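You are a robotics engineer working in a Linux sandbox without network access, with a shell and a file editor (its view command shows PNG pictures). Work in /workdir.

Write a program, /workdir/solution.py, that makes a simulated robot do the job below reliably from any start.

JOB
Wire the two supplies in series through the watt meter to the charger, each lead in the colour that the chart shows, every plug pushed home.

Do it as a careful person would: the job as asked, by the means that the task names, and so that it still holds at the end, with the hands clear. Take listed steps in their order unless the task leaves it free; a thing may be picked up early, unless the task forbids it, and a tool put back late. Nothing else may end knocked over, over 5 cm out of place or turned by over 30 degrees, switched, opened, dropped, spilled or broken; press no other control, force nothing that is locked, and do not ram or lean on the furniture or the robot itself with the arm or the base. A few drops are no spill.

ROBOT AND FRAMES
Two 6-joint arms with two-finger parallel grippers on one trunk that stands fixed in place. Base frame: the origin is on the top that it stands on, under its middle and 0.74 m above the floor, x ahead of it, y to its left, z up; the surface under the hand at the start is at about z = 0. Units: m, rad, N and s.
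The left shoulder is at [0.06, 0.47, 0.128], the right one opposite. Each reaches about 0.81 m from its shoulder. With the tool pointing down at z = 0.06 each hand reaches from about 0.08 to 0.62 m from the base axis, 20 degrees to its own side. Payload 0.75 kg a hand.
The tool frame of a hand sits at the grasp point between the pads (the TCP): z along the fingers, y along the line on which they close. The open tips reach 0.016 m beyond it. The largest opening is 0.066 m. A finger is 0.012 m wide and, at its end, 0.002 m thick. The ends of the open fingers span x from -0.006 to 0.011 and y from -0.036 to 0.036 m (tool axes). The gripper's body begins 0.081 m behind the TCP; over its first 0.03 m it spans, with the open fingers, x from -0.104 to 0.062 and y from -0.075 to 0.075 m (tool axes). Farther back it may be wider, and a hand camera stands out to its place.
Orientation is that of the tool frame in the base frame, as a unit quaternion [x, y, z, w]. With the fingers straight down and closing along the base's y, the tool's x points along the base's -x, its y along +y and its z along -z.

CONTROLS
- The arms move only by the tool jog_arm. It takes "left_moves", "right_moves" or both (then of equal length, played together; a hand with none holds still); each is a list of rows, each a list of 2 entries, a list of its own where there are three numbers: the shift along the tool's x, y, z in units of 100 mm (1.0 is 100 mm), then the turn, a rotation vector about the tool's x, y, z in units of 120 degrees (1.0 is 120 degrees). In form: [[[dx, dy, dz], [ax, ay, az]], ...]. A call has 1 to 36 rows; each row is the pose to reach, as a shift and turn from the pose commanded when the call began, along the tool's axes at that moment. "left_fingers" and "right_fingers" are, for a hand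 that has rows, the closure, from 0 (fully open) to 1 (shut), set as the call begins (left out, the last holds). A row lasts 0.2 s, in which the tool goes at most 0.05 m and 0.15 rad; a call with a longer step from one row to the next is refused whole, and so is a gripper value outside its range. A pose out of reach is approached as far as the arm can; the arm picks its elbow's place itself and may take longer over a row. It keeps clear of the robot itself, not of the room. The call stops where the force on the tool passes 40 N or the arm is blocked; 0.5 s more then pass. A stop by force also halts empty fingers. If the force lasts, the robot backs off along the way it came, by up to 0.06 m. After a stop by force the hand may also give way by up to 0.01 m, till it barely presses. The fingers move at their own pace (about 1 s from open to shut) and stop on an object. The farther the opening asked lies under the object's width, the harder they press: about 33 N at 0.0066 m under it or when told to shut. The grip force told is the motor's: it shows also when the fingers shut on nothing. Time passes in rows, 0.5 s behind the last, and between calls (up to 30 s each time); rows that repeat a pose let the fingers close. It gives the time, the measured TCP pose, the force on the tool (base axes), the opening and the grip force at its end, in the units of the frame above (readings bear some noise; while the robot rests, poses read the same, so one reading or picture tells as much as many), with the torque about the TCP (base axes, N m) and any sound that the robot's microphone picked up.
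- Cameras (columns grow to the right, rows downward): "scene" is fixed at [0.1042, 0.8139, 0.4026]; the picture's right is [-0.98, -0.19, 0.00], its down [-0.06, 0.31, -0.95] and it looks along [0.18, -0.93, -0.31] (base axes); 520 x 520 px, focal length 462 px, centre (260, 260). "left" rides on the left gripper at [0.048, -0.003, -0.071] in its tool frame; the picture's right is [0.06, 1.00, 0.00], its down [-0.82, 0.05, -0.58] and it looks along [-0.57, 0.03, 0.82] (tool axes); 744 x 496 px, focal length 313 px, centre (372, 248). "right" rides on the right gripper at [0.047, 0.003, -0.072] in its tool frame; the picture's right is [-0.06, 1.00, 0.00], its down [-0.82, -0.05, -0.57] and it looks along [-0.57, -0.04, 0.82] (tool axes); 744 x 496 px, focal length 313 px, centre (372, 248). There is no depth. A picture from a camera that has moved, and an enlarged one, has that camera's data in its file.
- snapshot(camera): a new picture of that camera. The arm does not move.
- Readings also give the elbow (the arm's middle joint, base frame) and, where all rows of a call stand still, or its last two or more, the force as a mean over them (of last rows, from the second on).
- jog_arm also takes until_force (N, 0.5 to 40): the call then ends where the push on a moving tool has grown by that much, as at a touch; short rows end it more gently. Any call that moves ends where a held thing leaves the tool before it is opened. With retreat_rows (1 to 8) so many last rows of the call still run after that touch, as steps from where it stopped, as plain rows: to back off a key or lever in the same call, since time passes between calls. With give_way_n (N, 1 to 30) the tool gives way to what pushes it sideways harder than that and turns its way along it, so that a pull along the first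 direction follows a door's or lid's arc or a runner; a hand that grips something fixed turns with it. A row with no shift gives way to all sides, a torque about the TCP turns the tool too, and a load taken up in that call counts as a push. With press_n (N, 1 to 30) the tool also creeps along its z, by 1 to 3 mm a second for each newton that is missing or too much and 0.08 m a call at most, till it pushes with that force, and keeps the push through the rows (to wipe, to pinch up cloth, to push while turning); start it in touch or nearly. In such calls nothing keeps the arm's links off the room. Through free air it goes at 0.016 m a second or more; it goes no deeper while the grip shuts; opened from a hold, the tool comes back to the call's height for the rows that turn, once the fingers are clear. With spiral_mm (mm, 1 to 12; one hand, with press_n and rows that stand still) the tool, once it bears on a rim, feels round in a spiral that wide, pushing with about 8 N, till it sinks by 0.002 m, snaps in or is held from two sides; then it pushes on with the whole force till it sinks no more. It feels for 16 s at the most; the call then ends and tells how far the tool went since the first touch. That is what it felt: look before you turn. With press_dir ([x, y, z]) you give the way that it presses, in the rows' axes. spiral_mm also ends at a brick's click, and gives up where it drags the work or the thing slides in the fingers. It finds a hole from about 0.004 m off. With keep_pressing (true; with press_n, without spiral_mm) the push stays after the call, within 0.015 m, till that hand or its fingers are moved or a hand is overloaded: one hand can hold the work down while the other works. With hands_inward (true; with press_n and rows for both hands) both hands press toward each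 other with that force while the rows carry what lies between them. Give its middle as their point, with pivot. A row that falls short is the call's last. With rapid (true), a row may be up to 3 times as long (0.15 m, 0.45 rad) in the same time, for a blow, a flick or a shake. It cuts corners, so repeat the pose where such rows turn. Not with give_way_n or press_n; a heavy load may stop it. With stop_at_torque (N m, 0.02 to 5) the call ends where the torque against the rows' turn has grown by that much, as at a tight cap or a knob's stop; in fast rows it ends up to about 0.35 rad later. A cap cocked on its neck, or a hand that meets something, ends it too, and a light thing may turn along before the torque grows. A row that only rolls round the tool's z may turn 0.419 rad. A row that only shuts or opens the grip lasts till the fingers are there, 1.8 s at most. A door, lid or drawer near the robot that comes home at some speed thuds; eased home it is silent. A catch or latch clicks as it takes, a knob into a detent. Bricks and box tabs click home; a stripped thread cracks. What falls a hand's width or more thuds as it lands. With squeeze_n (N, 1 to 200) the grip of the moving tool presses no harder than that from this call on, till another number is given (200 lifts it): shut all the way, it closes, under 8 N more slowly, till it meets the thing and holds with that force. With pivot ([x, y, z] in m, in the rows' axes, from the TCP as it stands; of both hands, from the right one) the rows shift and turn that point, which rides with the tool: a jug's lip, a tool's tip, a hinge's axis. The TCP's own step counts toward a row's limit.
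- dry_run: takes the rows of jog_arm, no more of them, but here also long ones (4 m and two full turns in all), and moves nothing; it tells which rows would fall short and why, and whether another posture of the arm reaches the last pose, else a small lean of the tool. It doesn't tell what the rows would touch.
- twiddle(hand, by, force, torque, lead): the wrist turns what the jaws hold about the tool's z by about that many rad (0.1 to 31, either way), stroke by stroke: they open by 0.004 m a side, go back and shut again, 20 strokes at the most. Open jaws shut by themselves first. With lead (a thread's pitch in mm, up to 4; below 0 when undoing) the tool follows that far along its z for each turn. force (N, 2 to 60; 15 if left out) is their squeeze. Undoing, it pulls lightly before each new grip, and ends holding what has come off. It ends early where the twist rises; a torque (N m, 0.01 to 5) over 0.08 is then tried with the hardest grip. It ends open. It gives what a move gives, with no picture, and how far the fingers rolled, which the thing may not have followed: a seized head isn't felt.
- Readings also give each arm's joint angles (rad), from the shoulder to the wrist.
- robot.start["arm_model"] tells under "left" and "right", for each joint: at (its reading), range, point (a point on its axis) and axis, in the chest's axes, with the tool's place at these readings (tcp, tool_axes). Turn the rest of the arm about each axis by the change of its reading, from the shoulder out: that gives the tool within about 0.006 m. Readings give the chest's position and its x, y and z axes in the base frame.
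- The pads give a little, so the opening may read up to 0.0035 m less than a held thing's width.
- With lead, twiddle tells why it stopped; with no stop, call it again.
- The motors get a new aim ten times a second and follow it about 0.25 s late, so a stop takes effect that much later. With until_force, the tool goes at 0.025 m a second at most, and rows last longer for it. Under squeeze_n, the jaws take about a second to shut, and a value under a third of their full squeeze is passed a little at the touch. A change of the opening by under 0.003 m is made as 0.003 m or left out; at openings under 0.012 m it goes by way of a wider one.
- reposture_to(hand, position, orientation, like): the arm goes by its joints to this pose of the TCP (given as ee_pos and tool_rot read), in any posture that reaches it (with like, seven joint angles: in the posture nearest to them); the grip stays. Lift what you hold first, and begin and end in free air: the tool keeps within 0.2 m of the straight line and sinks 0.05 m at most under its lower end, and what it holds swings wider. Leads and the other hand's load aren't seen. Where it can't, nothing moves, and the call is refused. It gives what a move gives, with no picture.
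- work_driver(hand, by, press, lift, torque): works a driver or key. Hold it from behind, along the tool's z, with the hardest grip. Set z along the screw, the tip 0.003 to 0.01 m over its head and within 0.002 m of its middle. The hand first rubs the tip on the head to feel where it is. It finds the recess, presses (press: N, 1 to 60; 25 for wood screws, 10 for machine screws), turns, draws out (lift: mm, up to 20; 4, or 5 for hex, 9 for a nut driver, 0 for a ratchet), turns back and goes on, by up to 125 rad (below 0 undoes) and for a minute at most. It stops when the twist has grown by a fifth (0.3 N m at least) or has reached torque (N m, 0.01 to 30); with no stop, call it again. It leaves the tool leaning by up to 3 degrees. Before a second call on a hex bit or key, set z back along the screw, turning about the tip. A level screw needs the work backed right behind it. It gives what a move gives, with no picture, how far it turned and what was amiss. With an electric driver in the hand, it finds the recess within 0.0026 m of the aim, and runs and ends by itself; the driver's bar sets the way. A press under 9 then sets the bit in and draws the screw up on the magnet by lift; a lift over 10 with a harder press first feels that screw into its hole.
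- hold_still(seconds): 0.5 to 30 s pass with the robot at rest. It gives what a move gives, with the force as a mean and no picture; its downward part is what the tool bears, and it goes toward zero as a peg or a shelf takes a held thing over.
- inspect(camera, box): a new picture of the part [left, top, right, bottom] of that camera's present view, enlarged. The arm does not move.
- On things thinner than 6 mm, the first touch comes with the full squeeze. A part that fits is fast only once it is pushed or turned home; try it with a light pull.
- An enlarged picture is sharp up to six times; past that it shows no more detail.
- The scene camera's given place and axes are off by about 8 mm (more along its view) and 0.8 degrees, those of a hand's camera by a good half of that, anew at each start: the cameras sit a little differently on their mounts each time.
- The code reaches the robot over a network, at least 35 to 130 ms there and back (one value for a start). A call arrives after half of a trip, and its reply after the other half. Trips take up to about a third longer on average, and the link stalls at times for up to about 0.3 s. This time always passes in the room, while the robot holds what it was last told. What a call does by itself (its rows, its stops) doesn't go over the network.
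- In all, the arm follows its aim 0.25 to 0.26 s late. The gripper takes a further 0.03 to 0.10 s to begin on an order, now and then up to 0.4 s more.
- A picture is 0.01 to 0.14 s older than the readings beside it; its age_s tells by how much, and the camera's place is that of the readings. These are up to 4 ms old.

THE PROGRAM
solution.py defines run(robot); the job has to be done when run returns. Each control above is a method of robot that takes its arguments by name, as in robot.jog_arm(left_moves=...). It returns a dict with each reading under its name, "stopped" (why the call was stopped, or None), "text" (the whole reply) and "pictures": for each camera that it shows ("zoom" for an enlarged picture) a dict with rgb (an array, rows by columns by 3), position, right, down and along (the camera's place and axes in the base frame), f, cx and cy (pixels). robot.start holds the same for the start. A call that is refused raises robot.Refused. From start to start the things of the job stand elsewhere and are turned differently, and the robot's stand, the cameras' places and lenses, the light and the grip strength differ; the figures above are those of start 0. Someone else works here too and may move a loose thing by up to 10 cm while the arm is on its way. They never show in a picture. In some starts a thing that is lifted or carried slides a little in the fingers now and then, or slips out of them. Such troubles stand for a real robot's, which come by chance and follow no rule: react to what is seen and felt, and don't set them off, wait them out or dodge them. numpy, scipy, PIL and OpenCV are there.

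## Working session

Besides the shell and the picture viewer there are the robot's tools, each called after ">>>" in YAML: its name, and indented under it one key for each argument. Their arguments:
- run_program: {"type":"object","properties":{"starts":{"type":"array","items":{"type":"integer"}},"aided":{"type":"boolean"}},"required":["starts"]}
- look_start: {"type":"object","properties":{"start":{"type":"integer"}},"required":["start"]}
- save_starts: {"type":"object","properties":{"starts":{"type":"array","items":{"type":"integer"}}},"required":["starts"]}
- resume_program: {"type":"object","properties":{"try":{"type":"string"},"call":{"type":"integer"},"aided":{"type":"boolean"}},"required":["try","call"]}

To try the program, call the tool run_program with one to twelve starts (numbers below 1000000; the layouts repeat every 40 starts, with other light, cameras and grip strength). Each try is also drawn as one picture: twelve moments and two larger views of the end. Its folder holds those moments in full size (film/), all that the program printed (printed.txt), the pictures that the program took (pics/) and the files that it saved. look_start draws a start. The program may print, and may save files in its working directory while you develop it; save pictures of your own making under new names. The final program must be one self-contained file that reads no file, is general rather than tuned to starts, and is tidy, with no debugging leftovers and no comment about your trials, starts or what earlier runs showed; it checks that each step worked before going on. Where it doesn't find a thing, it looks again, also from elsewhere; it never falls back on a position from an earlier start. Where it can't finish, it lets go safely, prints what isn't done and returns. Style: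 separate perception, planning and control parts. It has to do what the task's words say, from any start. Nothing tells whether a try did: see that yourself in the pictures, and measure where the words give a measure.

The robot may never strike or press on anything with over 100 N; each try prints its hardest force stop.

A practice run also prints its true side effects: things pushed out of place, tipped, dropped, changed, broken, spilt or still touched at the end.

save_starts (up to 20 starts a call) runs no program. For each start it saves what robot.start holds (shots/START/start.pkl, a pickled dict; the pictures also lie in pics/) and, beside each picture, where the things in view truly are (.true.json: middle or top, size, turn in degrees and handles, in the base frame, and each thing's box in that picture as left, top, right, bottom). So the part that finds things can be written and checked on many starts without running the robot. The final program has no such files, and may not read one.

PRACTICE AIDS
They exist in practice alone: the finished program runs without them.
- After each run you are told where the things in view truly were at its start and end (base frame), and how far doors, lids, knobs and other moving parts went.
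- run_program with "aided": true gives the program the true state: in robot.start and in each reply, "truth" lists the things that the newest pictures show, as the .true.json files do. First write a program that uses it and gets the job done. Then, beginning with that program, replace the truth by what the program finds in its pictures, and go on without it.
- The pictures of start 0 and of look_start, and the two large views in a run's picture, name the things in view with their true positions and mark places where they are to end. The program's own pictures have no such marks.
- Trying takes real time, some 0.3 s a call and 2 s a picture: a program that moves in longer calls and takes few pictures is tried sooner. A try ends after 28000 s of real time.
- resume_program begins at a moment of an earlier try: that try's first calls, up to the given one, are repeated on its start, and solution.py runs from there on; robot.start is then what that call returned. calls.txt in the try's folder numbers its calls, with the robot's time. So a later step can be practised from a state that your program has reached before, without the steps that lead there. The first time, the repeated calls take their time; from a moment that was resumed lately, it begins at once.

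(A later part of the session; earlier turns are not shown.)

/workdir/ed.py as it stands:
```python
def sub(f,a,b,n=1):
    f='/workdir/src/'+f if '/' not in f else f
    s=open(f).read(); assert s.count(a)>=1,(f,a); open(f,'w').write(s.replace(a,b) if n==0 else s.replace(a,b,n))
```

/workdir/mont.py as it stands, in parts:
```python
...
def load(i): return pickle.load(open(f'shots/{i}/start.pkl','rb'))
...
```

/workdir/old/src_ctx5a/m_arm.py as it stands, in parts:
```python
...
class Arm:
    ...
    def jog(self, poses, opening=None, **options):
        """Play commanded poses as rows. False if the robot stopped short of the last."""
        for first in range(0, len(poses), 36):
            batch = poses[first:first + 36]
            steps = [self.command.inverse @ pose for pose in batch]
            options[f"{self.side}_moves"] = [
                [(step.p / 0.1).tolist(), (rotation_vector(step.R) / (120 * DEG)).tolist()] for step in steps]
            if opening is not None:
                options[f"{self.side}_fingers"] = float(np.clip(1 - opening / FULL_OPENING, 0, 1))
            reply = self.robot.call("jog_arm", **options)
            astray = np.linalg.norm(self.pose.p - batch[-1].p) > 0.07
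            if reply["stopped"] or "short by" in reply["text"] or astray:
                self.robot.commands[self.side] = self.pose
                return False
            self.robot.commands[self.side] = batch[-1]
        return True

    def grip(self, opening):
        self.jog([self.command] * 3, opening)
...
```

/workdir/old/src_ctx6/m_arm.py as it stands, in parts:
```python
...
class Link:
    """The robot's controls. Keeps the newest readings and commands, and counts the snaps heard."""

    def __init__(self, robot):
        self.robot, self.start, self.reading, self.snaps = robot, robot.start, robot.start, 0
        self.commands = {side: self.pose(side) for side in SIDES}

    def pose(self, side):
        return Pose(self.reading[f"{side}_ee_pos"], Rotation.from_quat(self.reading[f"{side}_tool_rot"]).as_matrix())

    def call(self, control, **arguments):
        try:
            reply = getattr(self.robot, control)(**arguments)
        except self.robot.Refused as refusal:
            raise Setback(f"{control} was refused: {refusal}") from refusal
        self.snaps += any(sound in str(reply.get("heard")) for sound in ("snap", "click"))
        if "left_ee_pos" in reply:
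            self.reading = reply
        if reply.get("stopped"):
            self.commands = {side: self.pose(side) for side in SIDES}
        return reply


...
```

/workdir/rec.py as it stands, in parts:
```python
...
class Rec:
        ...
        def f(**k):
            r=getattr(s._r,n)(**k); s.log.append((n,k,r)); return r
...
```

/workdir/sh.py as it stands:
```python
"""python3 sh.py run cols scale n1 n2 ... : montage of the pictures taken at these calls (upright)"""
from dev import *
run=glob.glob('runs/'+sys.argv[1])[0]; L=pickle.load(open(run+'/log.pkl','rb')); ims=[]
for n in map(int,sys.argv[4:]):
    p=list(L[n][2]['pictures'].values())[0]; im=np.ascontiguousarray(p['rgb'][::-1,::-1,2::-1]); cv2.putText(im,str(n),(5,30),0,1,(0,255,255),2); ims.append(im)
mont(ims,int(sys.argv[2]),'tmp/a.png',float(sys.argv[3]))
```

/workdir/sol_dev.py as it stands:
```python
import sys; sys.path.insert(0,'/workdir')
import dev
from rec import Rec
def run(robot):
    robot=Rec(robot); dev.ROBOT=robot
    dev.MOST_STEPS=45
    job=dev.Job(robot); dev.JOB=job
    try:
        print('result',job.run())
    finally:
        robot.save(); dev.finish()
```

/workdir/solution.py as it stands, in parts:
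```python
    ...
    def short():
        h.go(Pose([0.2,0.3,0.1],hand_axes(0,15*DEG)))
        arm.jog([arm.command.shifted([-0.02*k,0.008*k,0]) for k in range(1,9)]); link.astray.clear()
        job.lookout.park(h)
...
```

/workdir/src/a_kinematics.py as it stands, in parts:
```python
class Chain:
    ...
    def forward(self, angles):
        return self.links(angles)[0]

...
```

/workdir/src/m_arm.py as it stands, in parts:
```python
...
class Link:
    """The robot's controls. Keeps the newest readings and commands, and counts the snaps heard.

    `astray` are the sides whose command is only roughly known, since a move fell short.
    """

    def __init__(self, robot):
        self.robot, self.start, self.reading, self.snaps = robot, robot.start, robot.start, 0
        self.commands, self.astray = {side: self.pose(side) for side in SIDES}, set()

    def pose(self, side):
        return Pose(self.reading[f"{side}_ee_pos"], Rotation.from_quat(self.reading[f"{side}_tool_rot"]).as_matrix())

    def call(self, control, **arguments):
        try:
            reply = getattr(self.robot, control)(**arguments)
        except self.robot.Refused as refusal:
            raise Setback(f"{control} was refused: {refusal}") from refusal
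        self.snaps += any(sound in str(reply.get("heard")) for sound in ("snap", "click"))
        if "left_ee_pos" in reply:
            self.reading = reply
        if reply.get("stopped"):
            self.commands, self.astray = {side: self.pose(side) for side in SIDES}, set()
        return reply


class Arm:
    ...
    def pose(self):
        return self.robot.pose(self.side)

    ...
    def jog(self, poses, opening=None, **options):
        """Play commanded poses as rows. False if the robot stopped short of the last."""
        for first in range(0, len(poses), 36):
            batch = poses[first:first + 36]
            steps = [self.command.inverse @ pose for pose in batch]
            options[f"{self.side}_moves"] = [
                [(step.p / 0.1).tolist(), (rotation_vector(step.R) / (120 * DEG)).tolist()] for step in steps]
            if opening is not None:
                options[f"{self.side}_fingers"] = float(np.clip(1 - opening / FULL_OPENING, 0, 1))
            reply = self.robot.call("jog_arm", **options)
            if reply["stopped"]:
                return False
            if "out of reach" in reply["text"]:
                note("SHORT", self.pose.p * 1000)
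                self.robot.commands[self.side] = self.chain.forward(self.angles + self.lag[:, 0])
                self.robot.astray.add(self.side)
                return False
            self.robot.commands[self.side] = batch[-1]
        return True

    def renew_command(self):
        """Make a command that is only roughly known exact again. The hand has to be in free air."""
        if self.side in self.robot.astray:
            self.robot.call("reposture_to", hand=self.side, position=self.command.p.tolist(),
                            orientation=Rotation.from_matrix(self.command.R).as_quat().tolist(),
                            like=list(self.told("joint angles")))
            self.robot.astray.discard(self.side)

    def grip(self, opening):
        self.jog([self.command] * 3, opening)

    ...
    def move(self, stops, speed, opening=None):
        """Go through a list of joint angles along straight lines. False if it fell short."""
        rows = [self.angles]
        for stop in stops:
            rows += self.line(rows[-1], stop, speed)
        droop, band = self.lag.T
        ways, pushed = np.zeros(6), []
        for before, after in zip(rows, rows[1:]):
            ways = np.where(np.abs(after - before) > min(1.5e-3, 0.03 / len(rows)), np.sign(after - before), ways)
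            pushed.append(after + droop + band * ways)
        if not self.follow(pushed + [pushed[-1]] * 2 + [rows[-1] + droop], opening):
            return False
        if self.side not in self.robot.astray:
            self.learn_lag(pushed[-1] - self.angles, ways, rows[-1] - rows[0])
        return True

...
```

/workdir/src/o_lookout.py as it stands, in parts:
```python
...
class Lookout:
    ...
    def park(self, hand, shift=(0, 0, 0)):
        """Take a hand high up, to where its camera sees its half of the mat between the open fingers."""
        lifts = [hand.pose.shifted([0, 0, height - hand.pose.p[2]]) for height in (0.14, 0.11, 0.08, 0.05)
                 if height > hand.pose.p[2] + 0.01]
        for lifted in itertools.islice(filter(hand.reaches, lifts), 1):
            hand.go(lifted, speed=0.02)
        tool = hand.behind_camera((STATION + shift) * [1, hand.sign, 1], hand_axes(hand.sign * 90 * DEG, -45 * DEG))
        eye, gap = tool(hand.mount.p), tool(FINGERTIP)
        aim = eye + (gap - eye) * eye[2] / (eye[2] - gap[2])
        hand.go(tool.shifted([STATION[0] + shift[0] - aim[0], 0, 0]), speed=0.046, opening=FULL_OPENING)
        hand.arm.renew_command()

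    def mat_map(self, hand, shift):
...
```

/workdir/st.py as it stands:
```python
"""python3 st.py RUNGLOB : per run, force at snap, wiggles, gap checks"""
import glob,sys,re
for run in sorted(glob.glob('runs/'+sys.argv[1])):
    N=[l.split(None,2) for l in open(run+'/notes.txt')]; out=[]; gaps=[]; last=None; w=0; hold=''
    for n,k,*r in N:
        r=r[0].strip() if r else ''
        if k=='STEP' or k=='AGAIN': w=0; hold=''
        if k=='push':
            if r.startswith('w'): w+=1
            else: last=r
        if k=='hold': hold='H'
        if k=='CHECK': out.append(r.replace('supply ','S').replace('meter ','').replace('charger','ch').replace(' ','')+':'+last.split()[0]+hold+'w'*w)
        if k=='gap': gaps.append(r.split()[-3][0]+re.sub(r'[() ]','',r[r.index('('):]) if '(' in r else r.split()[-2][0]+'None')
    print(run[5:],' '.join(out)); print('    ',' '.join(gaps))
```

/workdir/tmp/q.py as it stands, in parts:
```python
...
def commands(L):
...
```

>>> run_program:
  starts: [0]
  aided: true

```text
start 0: the program ran to its end; ended at 152 s after 48 calls; force stops 0; side effects: none; picture: runs/030_start0/film.png
truly, at the start (base frame, m): yellow lead middle [0.201, 0.079, 0.004]; yellow banana plug middle [0.279, 0.15, 0.007], turned -65.0 degrees; yellow banana plug middle [0.306, 0.095, 0.007], turned -64.0 degrees; black lead middle [0.111, 0.238, 0.003]; black banana plug middle [0.213, 0.269, 0.007], turned -90.0 degrees; black banana plug middle [0.213, 0.207, 0.007], turned -90.0 degrees; red lead middle [0.22, -0.107, 0.003]; red banana plug middle [0.324, -0.084, 0.007], turned -94.0 degrees; red banana plug middle [0.32, -0.146, 0.007], turned -94.0 degrees; black lead middle [0.191, 0.023, 0.004]; black banana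 plug middle [0.298, 0.028, 0.007], turned -103.0 degrees; black banana plug middle [0.282, -0.032, 0.007], turned -104.0 degrees; red lead middle [0.15, -0.267, 0.003]; red banana plug middle [0.242, -0.215, 0.007], turned -77.0 degrees; red banana plug middle [0.256, -0.275, 0.007], turned -77.0 degrees; charging rig middle [0.467, 0.022, 0.043], turned -90.0 degrees
truly, at the end (base frame, m): yellow lead middle [0.201, 0.079, 0.004]; yellow banana plug middle [0.279, 0.15, 0.007], turned -65.0 degrees; yellow banana plug middle [0.306, 0.095, 0.007], turned -64.0 degrees; black lead middle [0.111, 0.238, 0.003]; black banana plug middle [0.213, 0.269, 0.007], turned -90.0 degrees; black banana plug middle [0.213, 0.207, 0.007], turned -90.0 degrees; red lead middle [0.22, -0.107, 0.003]; red banana plug middle [0.324, -0.084, 0.007], turned -94.0 degrees; red banana plug middle [0.32, -0.146, 0.007], turned -94.0 degrees; black lead middle [0.191, 0.023, 0.004]; black banana plug middle [0.298, 0.028, 0.007], turned -103.0 degrees; black banana plug middle [0.282, -0.032, 0.007], turned -104.0 degrees; red lead middle [0.15, -0.267, 0.003]; red banana plug middle [0.242, -0.215, 0.007], turned -77.0 degrees; red banana plug middle [0.256, -0.275, 0.007], turned -77.0 degrees; charging rig middle [0.467, 0.022, 0.043], turned -90.0 degrees
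normal [-0.15 -1.06 -0.16  0.24  0.2  -0.11] [0.66 2.21 1.56 0.31 0.16 0.15]
0 SHORT [109.5 337.2 100.6]
approx [-0.38 -2.84  4.81 -0.34 -0.91 -0.11] [2.86 1.1  1.48 0.27 0.2  0.17]
0 SHORT [93.8 338.9 103.1]
before [-9.2 -3.  11.  -1.3 -1.3 -0.3]
after [-5.9  1.2 10.7 -1.1 -1.4 -0.2] ['time_s: 84.2']
repost+measured [ 0.04  2.86 -3.51  0.2   0.57  0.16] [2.61 1.83 1.96 0.17 0.33 0.27]
0 SHORT [102.6 337.4 99.1]
False ['time_s: 122.9', "left joints allow a turn about the tool's z of: [5.411, -0.524]", "stopped in row 2 (left hand): the force on the tool changed by as much as was asked; the commanded pose now lies on the row's line, as far along as the tool got"]
until [-0.46  2.86  0.15  0.05 -0.26 -0.23] [2.   1.88 2.57 0.19 0.34 0.2 ]
```

```bash
cd /workdir && cat > tmp/x.py <<'E'
from ed import sub
sub('m_arm.py','''    """The robot's controls. Keeps the newest readings and commands, and counts the snaps heard.

    `astray` are the sides whose command is only roughly known, since a move fell short.
    """
''','''    """The robot's controls. Keeps the newest readings and commands, and counts the snaps heard."""
''')
sub('m_arm.py','self.commands, self.astray = {side: self.pose(side) for side in SIDES}, set()','self.commands = {side: self.pose(side) for side in SIDES}',0)
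s=open('src/m_arm.py').read()
a=s.index('                self.robot.commands[self.side] = self.chain.forward(self.angles + self.lag'); b=s.index('    def grip(self')
s=s[:a]+'''                self.robot.commands[self.side] = self.pose
                return False
            self.robot.commands[self.side] = batch[-1]
        return True

'''+s[b:]
s=s.replace('''        if self.side not in self.robot.astray:
            self.learn_lag''','''        self.learn_lag''')
open('src/m_arm.py','w').write(s)
sub('o_lookout.py','''        hand.arm.renew_command()
''','')
E
python3 - < tmp/x.py && python3 -c "import dev" && cp sol_dev.py solution.py && cat > ev.py <<'E'
"""python3 ev.py RUNGLOB : truth check from the last truth of the log (aided) """
import glob,sys,re,pickle,numpy as np,os,json
S={"S1-":(0.2625,'black'),"S1+":(0.2225,'yellow'),"S2-":(0.1675,'yellow'),"S2+":(0.1275,'red'),"in-":(0.0638,'black'),"in+":(0.0238,'red'),"out-":(-0.028,'black'),"out+":(-0.068,'red'),"ch-":(-0.152,'black'),"ch+":(-0.192,'red')}
for run in sorted(glob.glob('runs/'+sys.argv[1])):
    print(run,os.listdir(run)[:0], [f for f in os.listdir(run) if not f.startswith('map')])
E
python3 ev.py '021_start121'; cat runs/021_start121/printed.txt | tail -5
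```

```text
runs/021_start121 [] ['film', 'calls.txt', 'cal.pkl', 'solution.py', 'notes.txt', 'printed.txt', 'pics', 'log.pkl', 'film.png', 'states.pkl']
result False
filled 9 steps 36 retries 0 again 0 setbacks 25
```

>>> run_program:
  starts: [161,165,181,186,190,192]
  aided: true

```text
start 161: the program ran to its end; ended at 1167 s after 617 calls; force stops 0; side effects: none; picture: runs/031_start161/film.png
truly, at the start (base frame, m): yellow lead middle [0.136, 0.07, 0.003]; yellow banana plug middle [0.241, 0.088, 0.007], turned -97.0 degrees; yellow banana plug middle [0.233, 0.027, 0.007], turned -97.0 degrees; black lead middle [0.219, 0.189, 0.003]; black banana plug middle [0.323, 0.213, 0.007], turned -94.0 degrees; black banana plug middle [0.319, 0.151, 0.007], turned -94.0 degrees; red lead middle [0.16, -0.095, 0.005]; red banana plug middle [0.253, -0.077, 0.008], turned 109.0 degrees; red banana plug middle [0.237, -0.154, 0.007], turned 45.0 degrees; black lead middle [0.204, 0.007, 0.004]; black banana plug middle [0.305, 0.02, 0.007], turned -94.0 degrees; black banana plug middle [0.301, -0.041, 0.007], turned -94.0 degrees; red lead middle [0.189, -0.204, 0.003]; red banana plug middle [0.295, -0.203, 0.007], turned -107.0 degrees; red banana plug middle [0.278, -0.263, 0.007], turned -106.0 degrees; charging rig middle [0.455, 0.042, 0.043], turned -90.0 degrees
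truly, at the end (base frame, m): yellow lead middle [0.257, 0.234, 0.025]; yellow banana plug middle [0.357, 0.265, 0.042], turned -90.0 degrees; yellow banana plug middle [0.356, 0.21, 0.042], turned -90.0 degrees; black lead middle [0.268, 0.206, 0.024]; black banana plug middle [0.357, 0.304, 0.042], turned -90.0 degrees; black banana plug middle [0.357, 0.106, 0.042], turned -91.0 degrees; red lead middle [0.272, 0.11, 0.035]; red banana plug middle [0.356, 0.169, 0.042], turned 91.0 degrees; red banana plug middle [0.357, 0.065, 0.042], turned 90.0 degrees; black lead middle [0.262, -0.031, 0.025]; black banana plug middle [0.357, 0.014, 0.042], turned -90.0 degrees; black banana plug middle [0.356, -0.11, 0.042], turned -90.0 degrees; red lead middle [0.258, -0.087, 0.022]; red banana plug middle [0.356, -0.026, 0.042], turned -90.0 degrees; red banana plug middle [0.355, -0.15, 0.042], turned -90.0 degrees
result True
filled 10 steps 16 retries 0 again 0 setbacks 0

start 165: the program ran to its end; ended at 996 s after 536 calls; force stops 0; side effects: none; picture: runs/031_start165/film.png
truly, at the start (base frame, m): yellow lead middle [0.204, 0.304, 0.006]; yellow banana plug middle [0.282, 0.236, 0.007], turned -148.0 degrees; yellow banana plug middle [0.239, 0.203, 0.007], turned -145.0 degrees; black lead middle [0.208, 0.308, 0.028]; black banana plug middle [0.278, 0.379, 0.007], turned -55.0 degrees; black banana plug middle [0.312, 0.317, 0.009], turned 6.0 degrees; red lead middle [0.176, -0.011, 0.003]; red banana plug middle [0.283, -0.003, 0.007], turned -103.0 degrees; red banana plug middle [0.268, -0.063, 0.007], turned -103.0 degrees; black lead middle [0.17, 0.083, 0.003]; black banana plug middle [0.263, 0.132, 0.007],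 turned -78.0 degrees; black banana plug middle [0.276, 0.072, 0.007], turned -79.0 degrees; red lead middle [0.319, -0.243, 0.003]; red banana plug middle [0.425, -0.227, 0.007], turned -98.0 degrees; red banana plug middle [0.416, -0.288, 0.007], turned -98.0 degrees; charging rig middle [0.451, 0.112, 0.043], turned -90.0 degrees
truly, at the end (base frame, m): yellow lead middle [0.252, 0.308, 0.027]; yellow banana plug middle [0.353, 0.335, 0.042], turned -90.0 degrees; yellow banana plug middle [0.352, 0.28, 0.042], turned -90.0 degrees; black lead middle [0.264, 0.274, 0.027]; black banana plug middle [0.353, 0.374, 0.042], turned -89.0 degrees; black banana plug middle [0.353, 0.176, 0.042], turned -92.0 degrees; red lead middle [0.253, 0.189, 0.03]; red banana plug middle [0.353, 0.24, 0.042], turned -90.0 degrees; red banana plug middle [0.353, 0.136, 0.042], turned -90.0 degrees; black lead middle [0.255, 0.022, 0.024]; black banana plug middle [0.353, 0.084, 0.042], turned -90.0 degrees; black banana plug middle [0.353, -0.04, 0.042], turned -90.0 degrees; red lead middle [0.256, -0.019, 0.026]; red banana plug middle [0.354, 0.044, 0.042], turned -90.0 degrees; red banana plug middle [0.354, -0.08, 0.042], turned -90.0 degrees
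result True
filled 10 steps 11 retries 0 again 0 setbacks 1

start 181: the program ran to its end; ended at 922 s after 502 calls; force stops 0; side effects: none; picture: runs/031_start181/film.png
truly, at the start (base frame, m): yellow lead middle [0.197, 0.168, 0.003]; yellow banana plug middle [0.272, 0.243, 0.007], turned -62.0 degrees; yellow banana plug middle [0.301, 0.188, 0.007], turned -62.0 degrees; black lead middle [0.323, 0.358, 0.003]; black banana plug middle [0.405, 0.426, 0.007], turned -67.0 degrees; black banana plug middle [0.429, 0.369, 0.007], turned -67.0 degrees; red lead middle [0.216, 0.064, 0.003]; red banana plug middle [0.331, 0.066, 0.007], turned -102.0 degrees; red banana plug middle [0.296, 0.004, 0.007], turned -106.0 degrees; black lead middle [0.213, 0.07, 0.006]; black banana plug middle [0.314, 0.101, 0.007], turned -90.0 degrees; black banana plug middle [0.315, 0.041, 0.007], turned -88.0 degrees; red lead middle [0.195, -0.203, 0.003]; red banana plug middle [0.293, -0.162, 0.007], turned -84.0 degrees; red banana plug middle [0.299, -0.223, 0.007], turned -84.0 degrees; charging rig middle [0.457, 0.032, 0.043], turned -89.0 degrees
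truly, at the end (base frame, m): yellow lead middle [0.257, 0.224, 0.027]; yellow banana plug middle [0.357, 0.253, 0.042], turned -89.0 degrees; yellow banana plug middle [0.357, 0.198, 0.042], turned -89.0 degrees; black lead middle [0.267, 0.192, 0.027]; black banana plug middle [0.355, 0.293, 0.042], turned -89.0 degrees; black banana plug middle [0.359, 0.094, 0.042], turned -90.0 degrees; red lead middle [0.26, 0.105, 0.022]; red banana plug middle [0.357, 0.158, 0.042], turned -89.0 degrees; red banana plug middle [0.359, 0.054, 0.042], turned -89.0 degrees; black lead middle [0.262, -0.061, 0.025]; black banana plug middle [0.36, 0.002, 0.042], turned -89.0 degrees; black banana plug middle [0.361, -0.122, 0.042], turned -89.0 degrees; red lead middle [0.264, -0.101, 0.023]; red banana plug middle [0.361, -0.038, 0.042], turned -89.0 degrees; red banana plug middle [0.362, -0.162, 0.042], turned -89.0 degrees
result True
filled 10 steps 11 retries 0 again 0 setbacks 0

start 186: the program ran to its end; ended at 1010 s after 541 calls; force stops 0; side effects: none; picture: runs/031_start186/film.png
truly, at the start (base frame, m): yellow lead middle [0.14, 0.128, 0.004]; yellow banana plug middle [0.244, 0.151, 0.007], turned -94.0 degrees; yellow banana plug middle [0.238, 0.085, 0.007], turned -97.0 degrees; black lead middle [0.12, 0.235, 0.003]; black banana plug middle [0.217, 0.278, 0.007], turned -83.0 degrees; black banana plug middle [0.224, 0.216, 0.007], turned -83.0 degrees; red lead middle [0.192, -0.102, 0.003]; red banana plug middle [0.299, -0.096, 0.007], turned -104.0 degrees; red banana plug middle [0.284, -0.156, 0.007], turned -104.0 degrees; black lead middle [0.22, 0.091, 0.003]; black banana plug middle [0.323, 0.116, 0.007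], turned -93.0 degrees; black banana plug middle [0.32, 0.055, 0.007], turned -93.0 degrees; red lead middle [0.129, -0.217, 0.003]; red banana plug middle [0.233, -0.193, 0.007], turned -94.0 degrees; red banana plug middle [0.228, -0.255, 0.007], turned -94.0 degrees; charging rig middle [0.458, 0.032, 0.043], turned -91.0 degrees
truly, at the end (base frame, m): yellow lead middle [0.263, 0.23, 0.022]; yellow banana plug middle [0.363, 0.256, 0.042], turned -91.0 degrees; yellow banana plug middle [0.362, 0.201, 0.042], turned -91.0 degrees; black lead middle [0.272, 0.197, 0.028]; black banana plug middle [0.363, 0.296, 0.042], turned -90.0 degrees; black banana plug middle [0.36, 0.097, 0.042], turned -91.0 degrees; red lead middle [0.261, 0.111, 0.027]; red banana plug middle [0.36, 0.161, 0.042], turned -91.0 degrees; red banana plug middle [0.36, 0.057, 0.042], turned -91.0 degrees; black lead middle [0.26, -0.055, 0.024]; black banana plug middle [0.359, 0.005, 0.042], turned -91.0 degrees; black banana plug middle [0.357, -0.119, 0.042], turned -91.0 degrees; red lead middle [0.26, -0.096, 0.026]; red banana plug middle [0.359, -0.035, 0.042], turned -90.0 degrees; red banana plug middle [0.357, -0.159, 0.042], turned -90.0 degrees
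result True
filled 10 steps 12 retries 0 again 0 setbacks 0

start 190: the program ran to its end; ended at 1346 s after 704 calls; force stops 0; side effects: none; picture: runs/031_start190/film.png
truly, at the start (base frame, m): yellow lead middle [0.138, 0.206, 0.004]; yellow banana plug middle [0.234, 0.143, 0.007], turned -136.0 degrees; yellow banana plug middle [0.182, 0.121, 0.007], turned -129.0 degrees; black lead middle [0.125, 0.213, 0.006]; black banana plug middle [0.179, 0.299, 0.007], turned -54.0 degrees; black banana plug middle [0.24, 0.239, 0.007], turned -67.0 degrees; red lead middle [0.153, -0.092, 0.003]; red banana plug middle [0.255, -0.061, 0.007], turned -90.0 degrees; red banana plug middle [0.254, -0.123, 0.007], turned -90.0 degrees; black lead middle [0.117, 0.028, 0.003]; black banana plug middle [0.216, 0.067, 0.007], turned -86.0 degrees; black banana plug middle [0.221, 0.005, 0.007], turned -86.0 degrees; red lead middle [0.156, -0.191, 0.003]; red banana plug middle [0.257, -0.159, 0.007], turned -89.0 degrees; red banana plug middle [0.258, -0.221, 0.007], turned -89.0 degrees; charging rig middle [0.412, 0.037, 0.043], turned -90.0 degrees
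truly, at the end (base frame, m): yellow lead middle [0.247, 0.23, 0.063]; yellow banana plug middle [0.316, 0.26, 0.042], turned 87.0 degrees; yellow banana plug middle [0.314, 0.205, 0.042], turned -72.0 degrees; black lead middle [0.226, 0.201, 0.024]; black banana plug middle [0.315, 0.3, 0.042], turned -90.0 degrees; black banana plug middle [0.314, 0.102, 0.042], turned -91.0 degrees; red lead middle [0.215, 0.114, 0.024]; red banana plug middle [0.314, 0.165, 0.042], turned -90.0 degrees; red banana plug middle [0.314, 0.062, 0.042], turned -91.0 degrees; black lead middle [0.215, -0.052, 0.023]; black banana plug middle [0.313, 0.009, 0.042], turned -90.0 degrees; black banana plug middle [0.313, -0.114, 0.042], turned -91.0 degrees; red lead middle [0.215, -0.092, 0.025]; red banana plug middle [0.313, -0.031, 0.042], turned -90.0 degrees; red banana plug middle [0.312, -0.154, 0.042], turned -91.0 degrees
result True
filled 10 steps 17 retries 0 again 0 setbacks 2

start 192: the program ran to its end; ended at 1089 s after 561 calls; force stops 0; side effects: none; picture: runs/031_start192/film.png
truly, at the start (base frame, m): yellow lead middle [0.203, 0.141, 0.003]; yellow banana plug middle [0.306, 0.169, 0.007], turned -92.0 degrees; yellow banana plug middle [0.304, 0.107, 0.007], turned -92.0 degrees; black lead middle [0.113, 0.261, 0.003]; black banana plug middle [0.215, 0.291, 0.007], turned -91.0 degrees; black banana plug middle [0.215, 0.229, 0.007], turned -91.0 degrees; red lead middle [0.183, -0.081, 0.003]; red banana plug middle [0.289, -0.067, 0.007], turned -99.0 degrees; red banana plug middle [0.279, -0.128, 0.007], turned -99.0 degrees; black lead middle [0.199, 0.023, 0.003]; black banana plug middle [0.301, 0.052, 0.007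], turned -91.0 degrees; black banana plug middle [0.3, -0.01, 0.007], turned -91.0 degrees; red lead middle [0.316, -0.314, 0.003]; red banana plug middle [0.42, -0.292, 0.007], turned -95.0 degrees; red banana plug middle [0.415, -0.354, 0.007], turned -95.0 degrees; charging rig middle [0.456, 0.042, 0.043], turned -89.0 degrees
truly, at the end (base frame, m): yellow lead middle [0.257, 0.235, 0.022]; yellow banana plug middle [0.355, 0.263, 0.042], turned -89.0 degrees; yellow banana plug middle [0.356, 0.208, 0.042], turned -89.0 degrees; black lead middle [0.266, 0.203, 0.028]; black banana plug middle [0.355, 0.303, 0.042], turned -89.0 degrees; black banana plug middle [0.357, 0.105, 0.042], turned -90.0 degrees; red lead middle [0.257, 0.115, 0.027]; red banana plug middle [0.356, 0.168, 0.042], turned -89.0 degrees; red banana plug middle [0.358, 0.064, 0.042], turned -90.0 degrees; black lead middle [0.261, -0.051, 0.024]; black banana plug middle [0.357, 0.012, 0.042], turned -89.0 degrees; black banana plug middle [0.36, -0.112, 0.042], turned -90.0 degrees; red lead middle [0.261, -0.091, 0.026]; red banana plug middle [0.359, -0.028, 0.042], turned -89.0 degrees; red banana plug middle [0.36, -0.152, 0.042], turned -90.0 degrees
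result True
filled 10 steps 11 retries 0 again 0 setbacks 0
```

```bash
cd /workdir && python3 st.py '031_*' && grep -h -E "SETBACK|NOSNAP|SHORT|snag|rock" runs/031_*/notes.txt; grep -E "STEP|SETBACK|cable opening" runs/031_start190/notes.txt runs/031_start161/notes.txt | cut -d: -f2-
```

```text
031_start161 S1-:15w in-:15w S1+:15w S2-:17.5w out+:20w ch+:12.5w ch-:20w S2+:22.5w out-:15w in+:22.5w
     b0.66,-0.4 b0.7,-0.1 y0.98,0.3 y0.98,1.5 r0.81,-0.1 r0.76,1.0 b0.42,-0.7 r0.81,1.0 b0.66,-2.9 r0.73,-0.3 b0.72,0.2 y0.98,0.1 y1.0,1.5 r0.81,0.7 b0.69,-0.3 r0.64,-0.5 b0.66,-2.8 r0.68,-0.5 b0.41,-2.7 r0.79,0.8
031_start165 in-:15w S1-:20Hww S1+:17.5w S2-:22.5Hw S2+:20w in+:15w ch-:20w out-:22.5w out+:25w ch+:22.5Hw
     b0.77,-0.1 b0.12,-3.1 b0.67,-0.7 y1.0,0.4 y1.0,1.6 r0.75,-0.3 r0.79,0.6 b0.58,0.8 b0.67,-0.2 r0.78,-0.4 r0.8,-0.6 b0.62,-0.3 y0.96,0.3 y1.0,1.4 r0.8,-0.2 b0.7,0.4 r0.72,0.5 b0.73,0.2 r0.8,-0.2 b0.5,0.9 r0.75,-0.6
031_start181 out+:15w ch+:27.5Hw S1+:15w S2-:20w ch-:15w out-:22.5w S2+:15w in+:27.5ww in-:27.5w S1-:22.5Hww
     r0.68,-0.4 r0.72,-0.2 y1.0,0.3 y1.0,0.2 b0.47,-0.0 b0.59,-0.4 r0.79,0.4 r0.76,-0.3 b0.7,-0.3 b0.74,0.5 b0.79,0.4 y1.0,0.3 y1.0,0.2 r0.75,0.5 b0.79,-0.2 r0.77,0.0 b0.78,-0.3 r0.81,-0.1 b0.43,0.0 r0.79,-0.2
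031_start186 S1+:25Hw S2-:15w ch-:17.5w out-:25w in-:22.5w S1-:20Hww S2+:20w in+:15w out+:20w ch+:17.5w
     y0.98,0.5 y1.0,0.6 b0.6,1.0 b0.67,-0.9 b0.72,-0.5 b0.73,-0.2 r0.75,0.3 r0.8,-0.4 r0.79,-0.5 r0.78,-0.3 b0.76,-0.2 y0.98,0.4 y0.99,0.5 r0.8,0.5 b0.76,-0.4 r0.78,-0.2 b0.73,-0.4 r0.74,-0.3 b0.52,1.0 r0.79,-0.3
031_start190 in-:30Hw S1-:15w S2+:25Hw in+:22.5w ch-:20w out-:25w out+:17.5w ch+:22.5Hw S2-:20ww S1+:30Hw
     b0.67,-1.0 b0.72,0.8 r0.77,0.3 r0.76,-0.5 b0.45,-0.6 b0.75,0.2 r0.81,-0.3 r0.78,-0.2 yNone y0.07,-4.2 y0.04,10.0 y0.99,1.9 y0.95,0.4 b0.77,1.0 y0.92,0.3 y1.0,1.4 r0.8,0.3 b0.71,-0.3 r0.7,-0.3 b0.69,0.1 r0.66,-0.3 b0.36,-0.7 r0.77,-0.4
031_start192 in-:25w S1-:20Hw S1+:20Hw S2-:25Hw S2+:25Hw in+:27.5w ch-:25Hw out-:20w out+:15w ch+:22.5Hw
     b0.64,-0.0 b0.65,-0.8 y1.0,0.4 y0.98,0.2 r0.78,-0.3 r0.77,-0.3 b0.48,-0.3 b0.66,0.2 r0.78,-0.4 r0.79,-0.2 b0.62,-0.3 y0.99,0.4 y0.99,0.3 r0.77,-0.2 b0.66,-0.2 r0.73,-0.3 b0.76,0.5 r0.73,-0.4 b0.5,-0.2 r0.79,-0.2
95 SETBACK the plug has turned too far in the fingers
506 push 30-rock [12.2 -0.9 0.2] [-31.0 6.0 3.0] 8 True
507 push 30-rock [12.4 -1.1 0.2] [-34.0 9.0 3.0] 8 True
508 push 30-rock [12.7 -1.2 0.4] [-32.0 6.0 2.0] 8 True
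509 push 30-rock [12.8 -1.1 0.4] [-31.0 5.0 2.0] 8 True
513 NOSNAP supply 1 +
545 SETBACK the cable is not where it was
573 SETBACK the socket was not made out
39 STEP left black [240.0 237.5] 18 meter in - cost 0.54 [22, 15, 0, 0, 28]
95 STEP left black [178.0 288.0] 75 supply 1 - cost -6.00 [22, 15, 0, 0, 28]
136 STEP left yellow [179.0 150.5] -103 drag[193. 287.][-30.  17.] cost 2.16 [0, 0, 0, 0, 20]
140 cable opening 0.0019
152 STEP left red [253.0 -52.5] 2 supply 2 + cost 2.45 [22, 15, 0, 0, 28]
211 STEP left red [209.0 -29.5] -63 meter in + cost -5.89 [22, 15, 0, 0, 28]
255 STEP right black [213.5 24.0] 13 charger - cost 0.00 [22, 15, 0, 0, 28]
299 STEP left black [216.0 54.5] 60 meter out - cost -4.46 [25, 27, 0, 12, 21]
342 STEP right red [252.0 -159.5] 2 meter out + cost 0.04 [22, 15, 0, 0, 28]
385 STEP right red [237.0 -175.0] -47 charger + cost -6.00 [22, 15, 0, 0, 28]
434 STEP left yellow [189.0 170.0] -93 drag[174. 304.][-35.   0.] cost 2.35 [0, 0, 0, 0, 20]
438 cable opening 0.0026
450 STEP left yellow [221.5 175.0] -35 drag[156. 222.][-60.   0.] cost 2.49 [0, 0, 0, 0, 20]
454 cable opening 0.0026
467 STEP left yellow [154.5 222.5] 99 supply 1 + cost 0.97 [19, 15, 12, 0, 28]
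526 STEP left yellow [195.0 140.0] -97 drag[200. 300.][30. 52.] cost 2.68 [0, 0, 0, 0, 20]
530 cable opening 0.001
543 STEP left yellow [260.0 260.0] -83 drag[275. 361.][-30.  52.] cost 3.15 [0, 0, 0, 0, 20]
545 SETBACK the cable is not where it was
553 STEP left yellow [260.0 277.5] 87 supply 1 + cost 3.57 [25, 27, 0, -12, 28]
573 SETBACK the socket was not made out
594 STEP left yellow [216.0 214.5] -135 supply 2 - cost 0.55 [22, 15, 12, 0, 28]
639 STEP left yellow [218.5 243.0] 168 supply 1 + cost -2.70 [25, 15, 0, 0, 21]
39 STEP left black [325.5 208.5] -2 supply 1 - cost 0.04 [22, 15, 0, 0, 28]
80 STEP left black [310.5 161.5] -35 meter in - cost -5.95 [22, 15, 0, 0, 28]
120 STEP left yellow [239.0 87.0] -5 supply 1 + cost 0.03 [22, 15, 0, 0, 28]
166 STEP left yellow [220.0 45.5] -85 supply 2 - cost -5.75 [22, 15, 0, 0, 28]
210 STEP right red [289.5 -200.5] -15 meter out + cost 2.25 [22, 15, 0, 0, 28]
256 STEP right red [258.0 -208.0] -60 charger + cost -5.84 [22, 15, 0, 0, 28]
294 STEP left black [271.5 64.5] -90 spot[308. -50.] cost 3.58 [25, 15, 0, 0, 21]
320 STEP right black [248.5 31.0] -33 charger - cost 2.03 [22, 15, 0, 0, 28]
368 STEP right red [248.5 -78.0] 20 drag[ 175. -110.][-45. -78.] cost 1.96 [0, 0, 0, 0, 20]
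372 cable opening 0.0029
386 STEP right red [202.0 -157.0] 18 spot[293.  60.] cost 1.03 [22, 15, 0, 0, 28]
418 STEP left red [275.5 60.0] -3 supply 2 + cost 0.20 [22, 15, 0, 0, 28]
463 STEP left red [220.0 78.5] -100 drag[232. 127.][-17.  30.] cost -3.95 [0, 0, 0, 0, 20]
467 cable opening 0.0029
479 STEP left red [208.5 108.5] -125 drag[277. 217.][-17.  30.] cost -3.24 [0, 0, 0, 0, 20]
483 cable opening 0
486 cable opening 0
489 cable opening 0.0014
501 STEP left black [240.0 185.5] 87 drag[227.  96.][ -60. -104.] cost -2.75 [0, 0, 0, 0, 20]
505 cable opening 0
508 cable opening 0.0029
523 STEP left black [220.0 74.5] 57 meter out - cost -3.63 [15, 27, 0, 0, 21]
566 STEP left red [200.0 85.0] -118 meter in + cost -5.92 [22, 15, 0, 0, 28]
```

View /workdir/runs/031_start190/film.png

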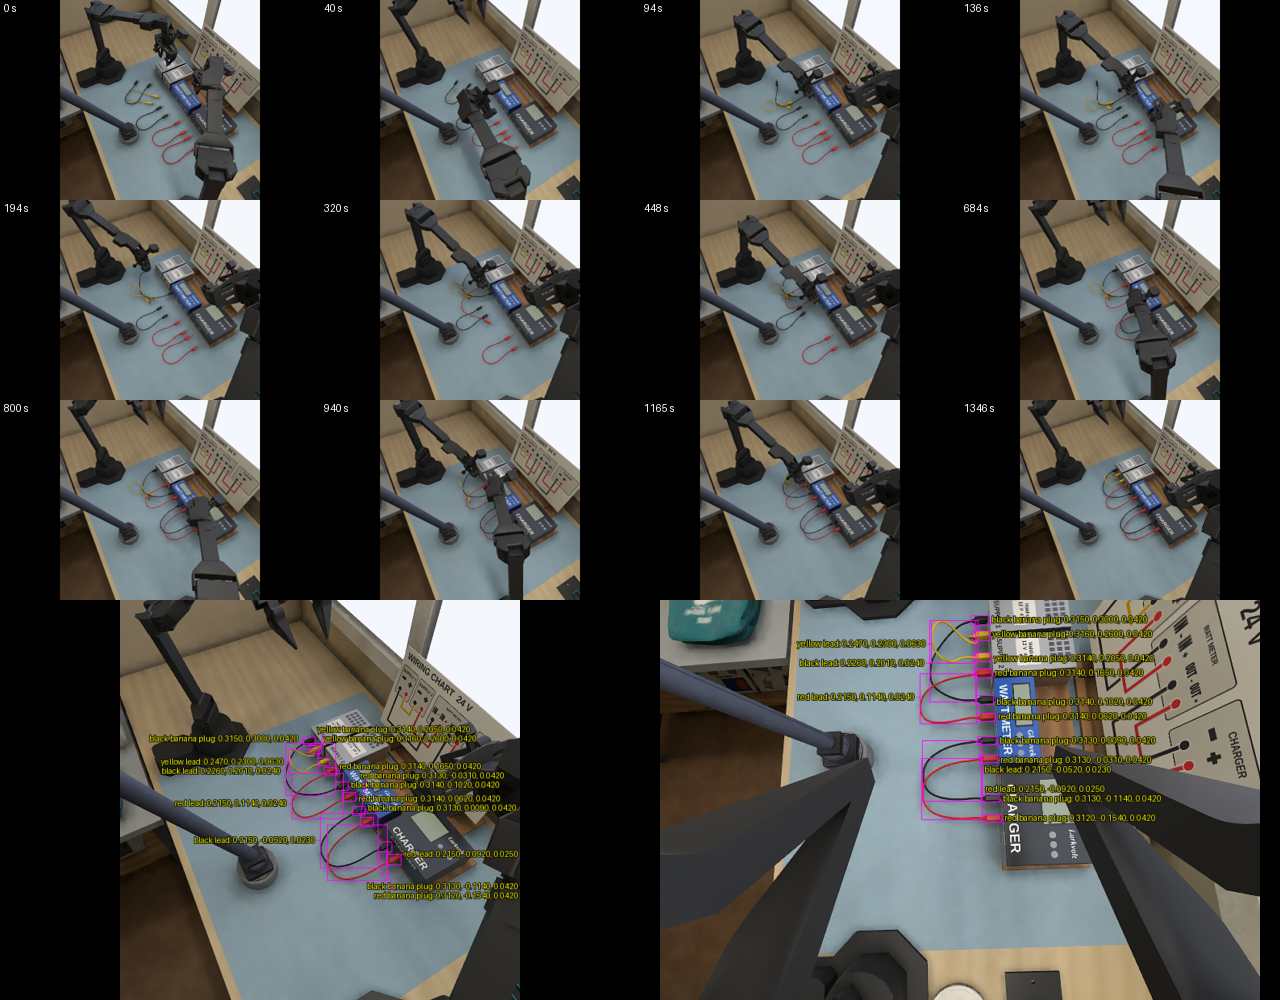

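```bash
cd /workdir && awk '$1>=467 && $1<=594' runs/031_start190/notes.txt | cut -c1-170; python3 - <<'E'
import pickle
L=pickle.load(open('/workdir/runs/031_start190/log.pkl','rb'))
print([n for n in range(467,594) if L[n][2].get('pictures') and L[n][0] in('inspect','snapshot')])
E
```

```text
467 bench True y1.23 y1.07
467 STEP left yellow [154.5 222.5] 99 supply 1 + cost 0.97 [19, 15, 12, 0, 28]
469 close fits [[0.85, 0.92, 0.04], [0.85, 0.92, 0.04], [0.14, 0.05, 0.0]]
469 plug at [1.4 -5.4 3.0] [-3.8 7.2 -1.2]
470 miss [0.6 -2.2 -0.3]
471 close fits [[0.85, 0.96, 0.03]]
471 plug at [1.3 -6.3 3.7] [-3.3 8.6 -0.9]
472 miss [0.0 -0.8 2.6]
473 opening 0.0118
483 in hand [0.76, 0.88, 0.12]
483 held [-14.5 0.3 23.3] -21.71
485 in hand [0.8, 0.94, 0.19]
485 held [-14.6 0.2 23.4] -21.41
485 tip [-9.7 -2.5 -3.7] axis [-0.41 0.08]
486 come [-2.1 -2.0 -0.0]
487 push 5 [0.2 -5.4 7.7] [-7.0 2.0 1.0] 8 True
488 come [0.33 -0.19 0.31]
489 push 4 [3.1 -1.0 1.7] [-6.0 3.0 2.0] 8 True
490 push w2 [8.9 1.4 2.8]
491 push 10 [11.0 0.4 1.3] [-15.0 5.0 2.0] 8 True
492 push 12.5 [11.0 -0.4 0.4] [-21.0 6.0 4.0] 8 True
493 push 15 [11.1 -0.4 0.3] [-22.0 8.0 4.0] 8 True
494 push 17.5 [11.1 -0.4 0.3] [-23.0 6.0 5.0] 8 True
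497 hold [14.8 61.6 84.9] [-1.0 -1.0 7.0]
498 hold [15.1 61.5 84.7] [4.0 11.0 27.0]
499 push 20 [11.3 -0.8 -0.2] [-24.0 5.0 3.0] 8 True
500 push 22.5 [11.2 -0.7 -0.2] [-27.0 7.0 3.0] 8 True
501 push 25 [11.2 -0.7 -0.2] [-29.0 4.0 2.0] 8 True
502 push 27.5 [11.3 -0.7 -0.3] [-32.0 7.0 1.0] 8 True
503 push 30 [11.3 -0.7 -0.2] [-31.0 7.0 2.0] 8 True
504 push 32.5 [11.4 -0.7 -0.1] [-31.0 5.0 2.0] 8 True
505 push 35 [11.7 -0.8 0.1] [-35.0 8.0 0.0] 8 True
506 push 30-rock [12.2 -0.9 0.2] [-31.0 6.0 3.0] 8 True
507 push 30-rock [12.4 -1.1 0.2] [-34.0 9.0 3.0] 8 True
508 push 30-rock [12.7 -1.2 0.4] [-32.0 6.0 2.0] 8 True
509 push 30-rock [12.8 -1.1 0.4] [-31.0 5.0 2.0] 8 True
513 NOSNAP supply 1 +
518 panel [-1.10 -0.70 -0.60 0.10 -0.30 0.10] [0.70 1.00 1.00 0.60 0.50]
518 gap supply 1 + yellow None
518 state supply 1 + False None
526 bench True y1.18 y1.04
526 STEP left yellow [195.0 140.0] -97 drag[200. 300.][30. 52.] cost 2.68 [0, 0, 0, 0, 20]
529 miss [-0.79 -0.19 1.29]
530 cable opening 0.001
543 bench True y1.23 y0.95
543 STEP left yellow [260.0 260.0] -83 drag[275. 361.][-30.  52.] cost 3.15 [0, 0, 0, 0, 20]
545 SETBACK the cable is not where it was
553 bench True y1.25 y1.07
553 STEP left yellow [260.0 277.5] 87 supply 1 + cost 3.57 [25, 27, 0, -12, 28]
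555 close fits [[0.8, 0.22, 0.87], [0.96, 0.83, 0.82], [0.21, 0.31, 0.01], [0.21, 0.12, 0.2], [0.33, 0.7, 0.01], [0.31, 0.39, 0.08]]
555 plug at [-1.1 -0.2 6.4] [4.7 -8.3 -4.1]
556 miss [0.46 -0.96 0.43]
557 close fits [[0.99, 1.0, 1.0]]
557 plug at [-1.1 0.5 5.5] [5.5 -10.9 -3.8]
558 miss [0.18 0.41 0.34]
559 opening 0.0125
567 in hand [0.4, 0.59, 0.09]
567 held [-18.4 1.1 17.4] -21.94
569 in hand [0.64, 1.0, 0.0]
569 held [-22.6 1.7 23.5] -34.76
569 tip [-3.6 1.5 -11.5] axis [2.2 -13.0]
571 in hand [0.62, 1.0, 0.0]
571 held [-23.2 1.5 24.1] -33.82
571 no rim {'supply 1 +': (0.38596321797360217)}
573 in hand [0.6, 1.0, 0.0]
573 held [-22.9 1.5 23.8] -34.14
573 tip [-12.0 3.4 -3.6] axis [0.32 -0.67]
573 SETBACK the socket was not made out
584 panel [-1.00 -0.70 -0.50 0.10 -0.30 0.10] [0.60 0.40 0.90 0.60 0.50]
584 gap supply 1 + yellow ((0.07), (-4.2))
586 panel [-0.90 -0.10 -0.00 0.10 -0.30 -0.10] [0.40 1.00 0.90 0.60]
586 gap supply 1 + yellow ((0.04), (10.0))
586 state supply 1 + False None
594 bench True y1.30 y0.94
594 STEP left yellow [216.0 214.5] -135 supply 2 - cost 0.55 [22, 15, 12, 0, 28]
[467, 469, 471, 483, 485, 518, 522, 523, 525, 526, 528, 539, 540, 542, 543, 545, 549, 550, 552, 553, 555, 557, 567, 569, 571, 573, 584, 586, 590, 591, 593]
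```

```bash
cd /workdir && python3 sh.py 031_start190 4 0.55 469 471 483 485 518 555 557 567 569 571 573 584
```

```text
(no output)
```

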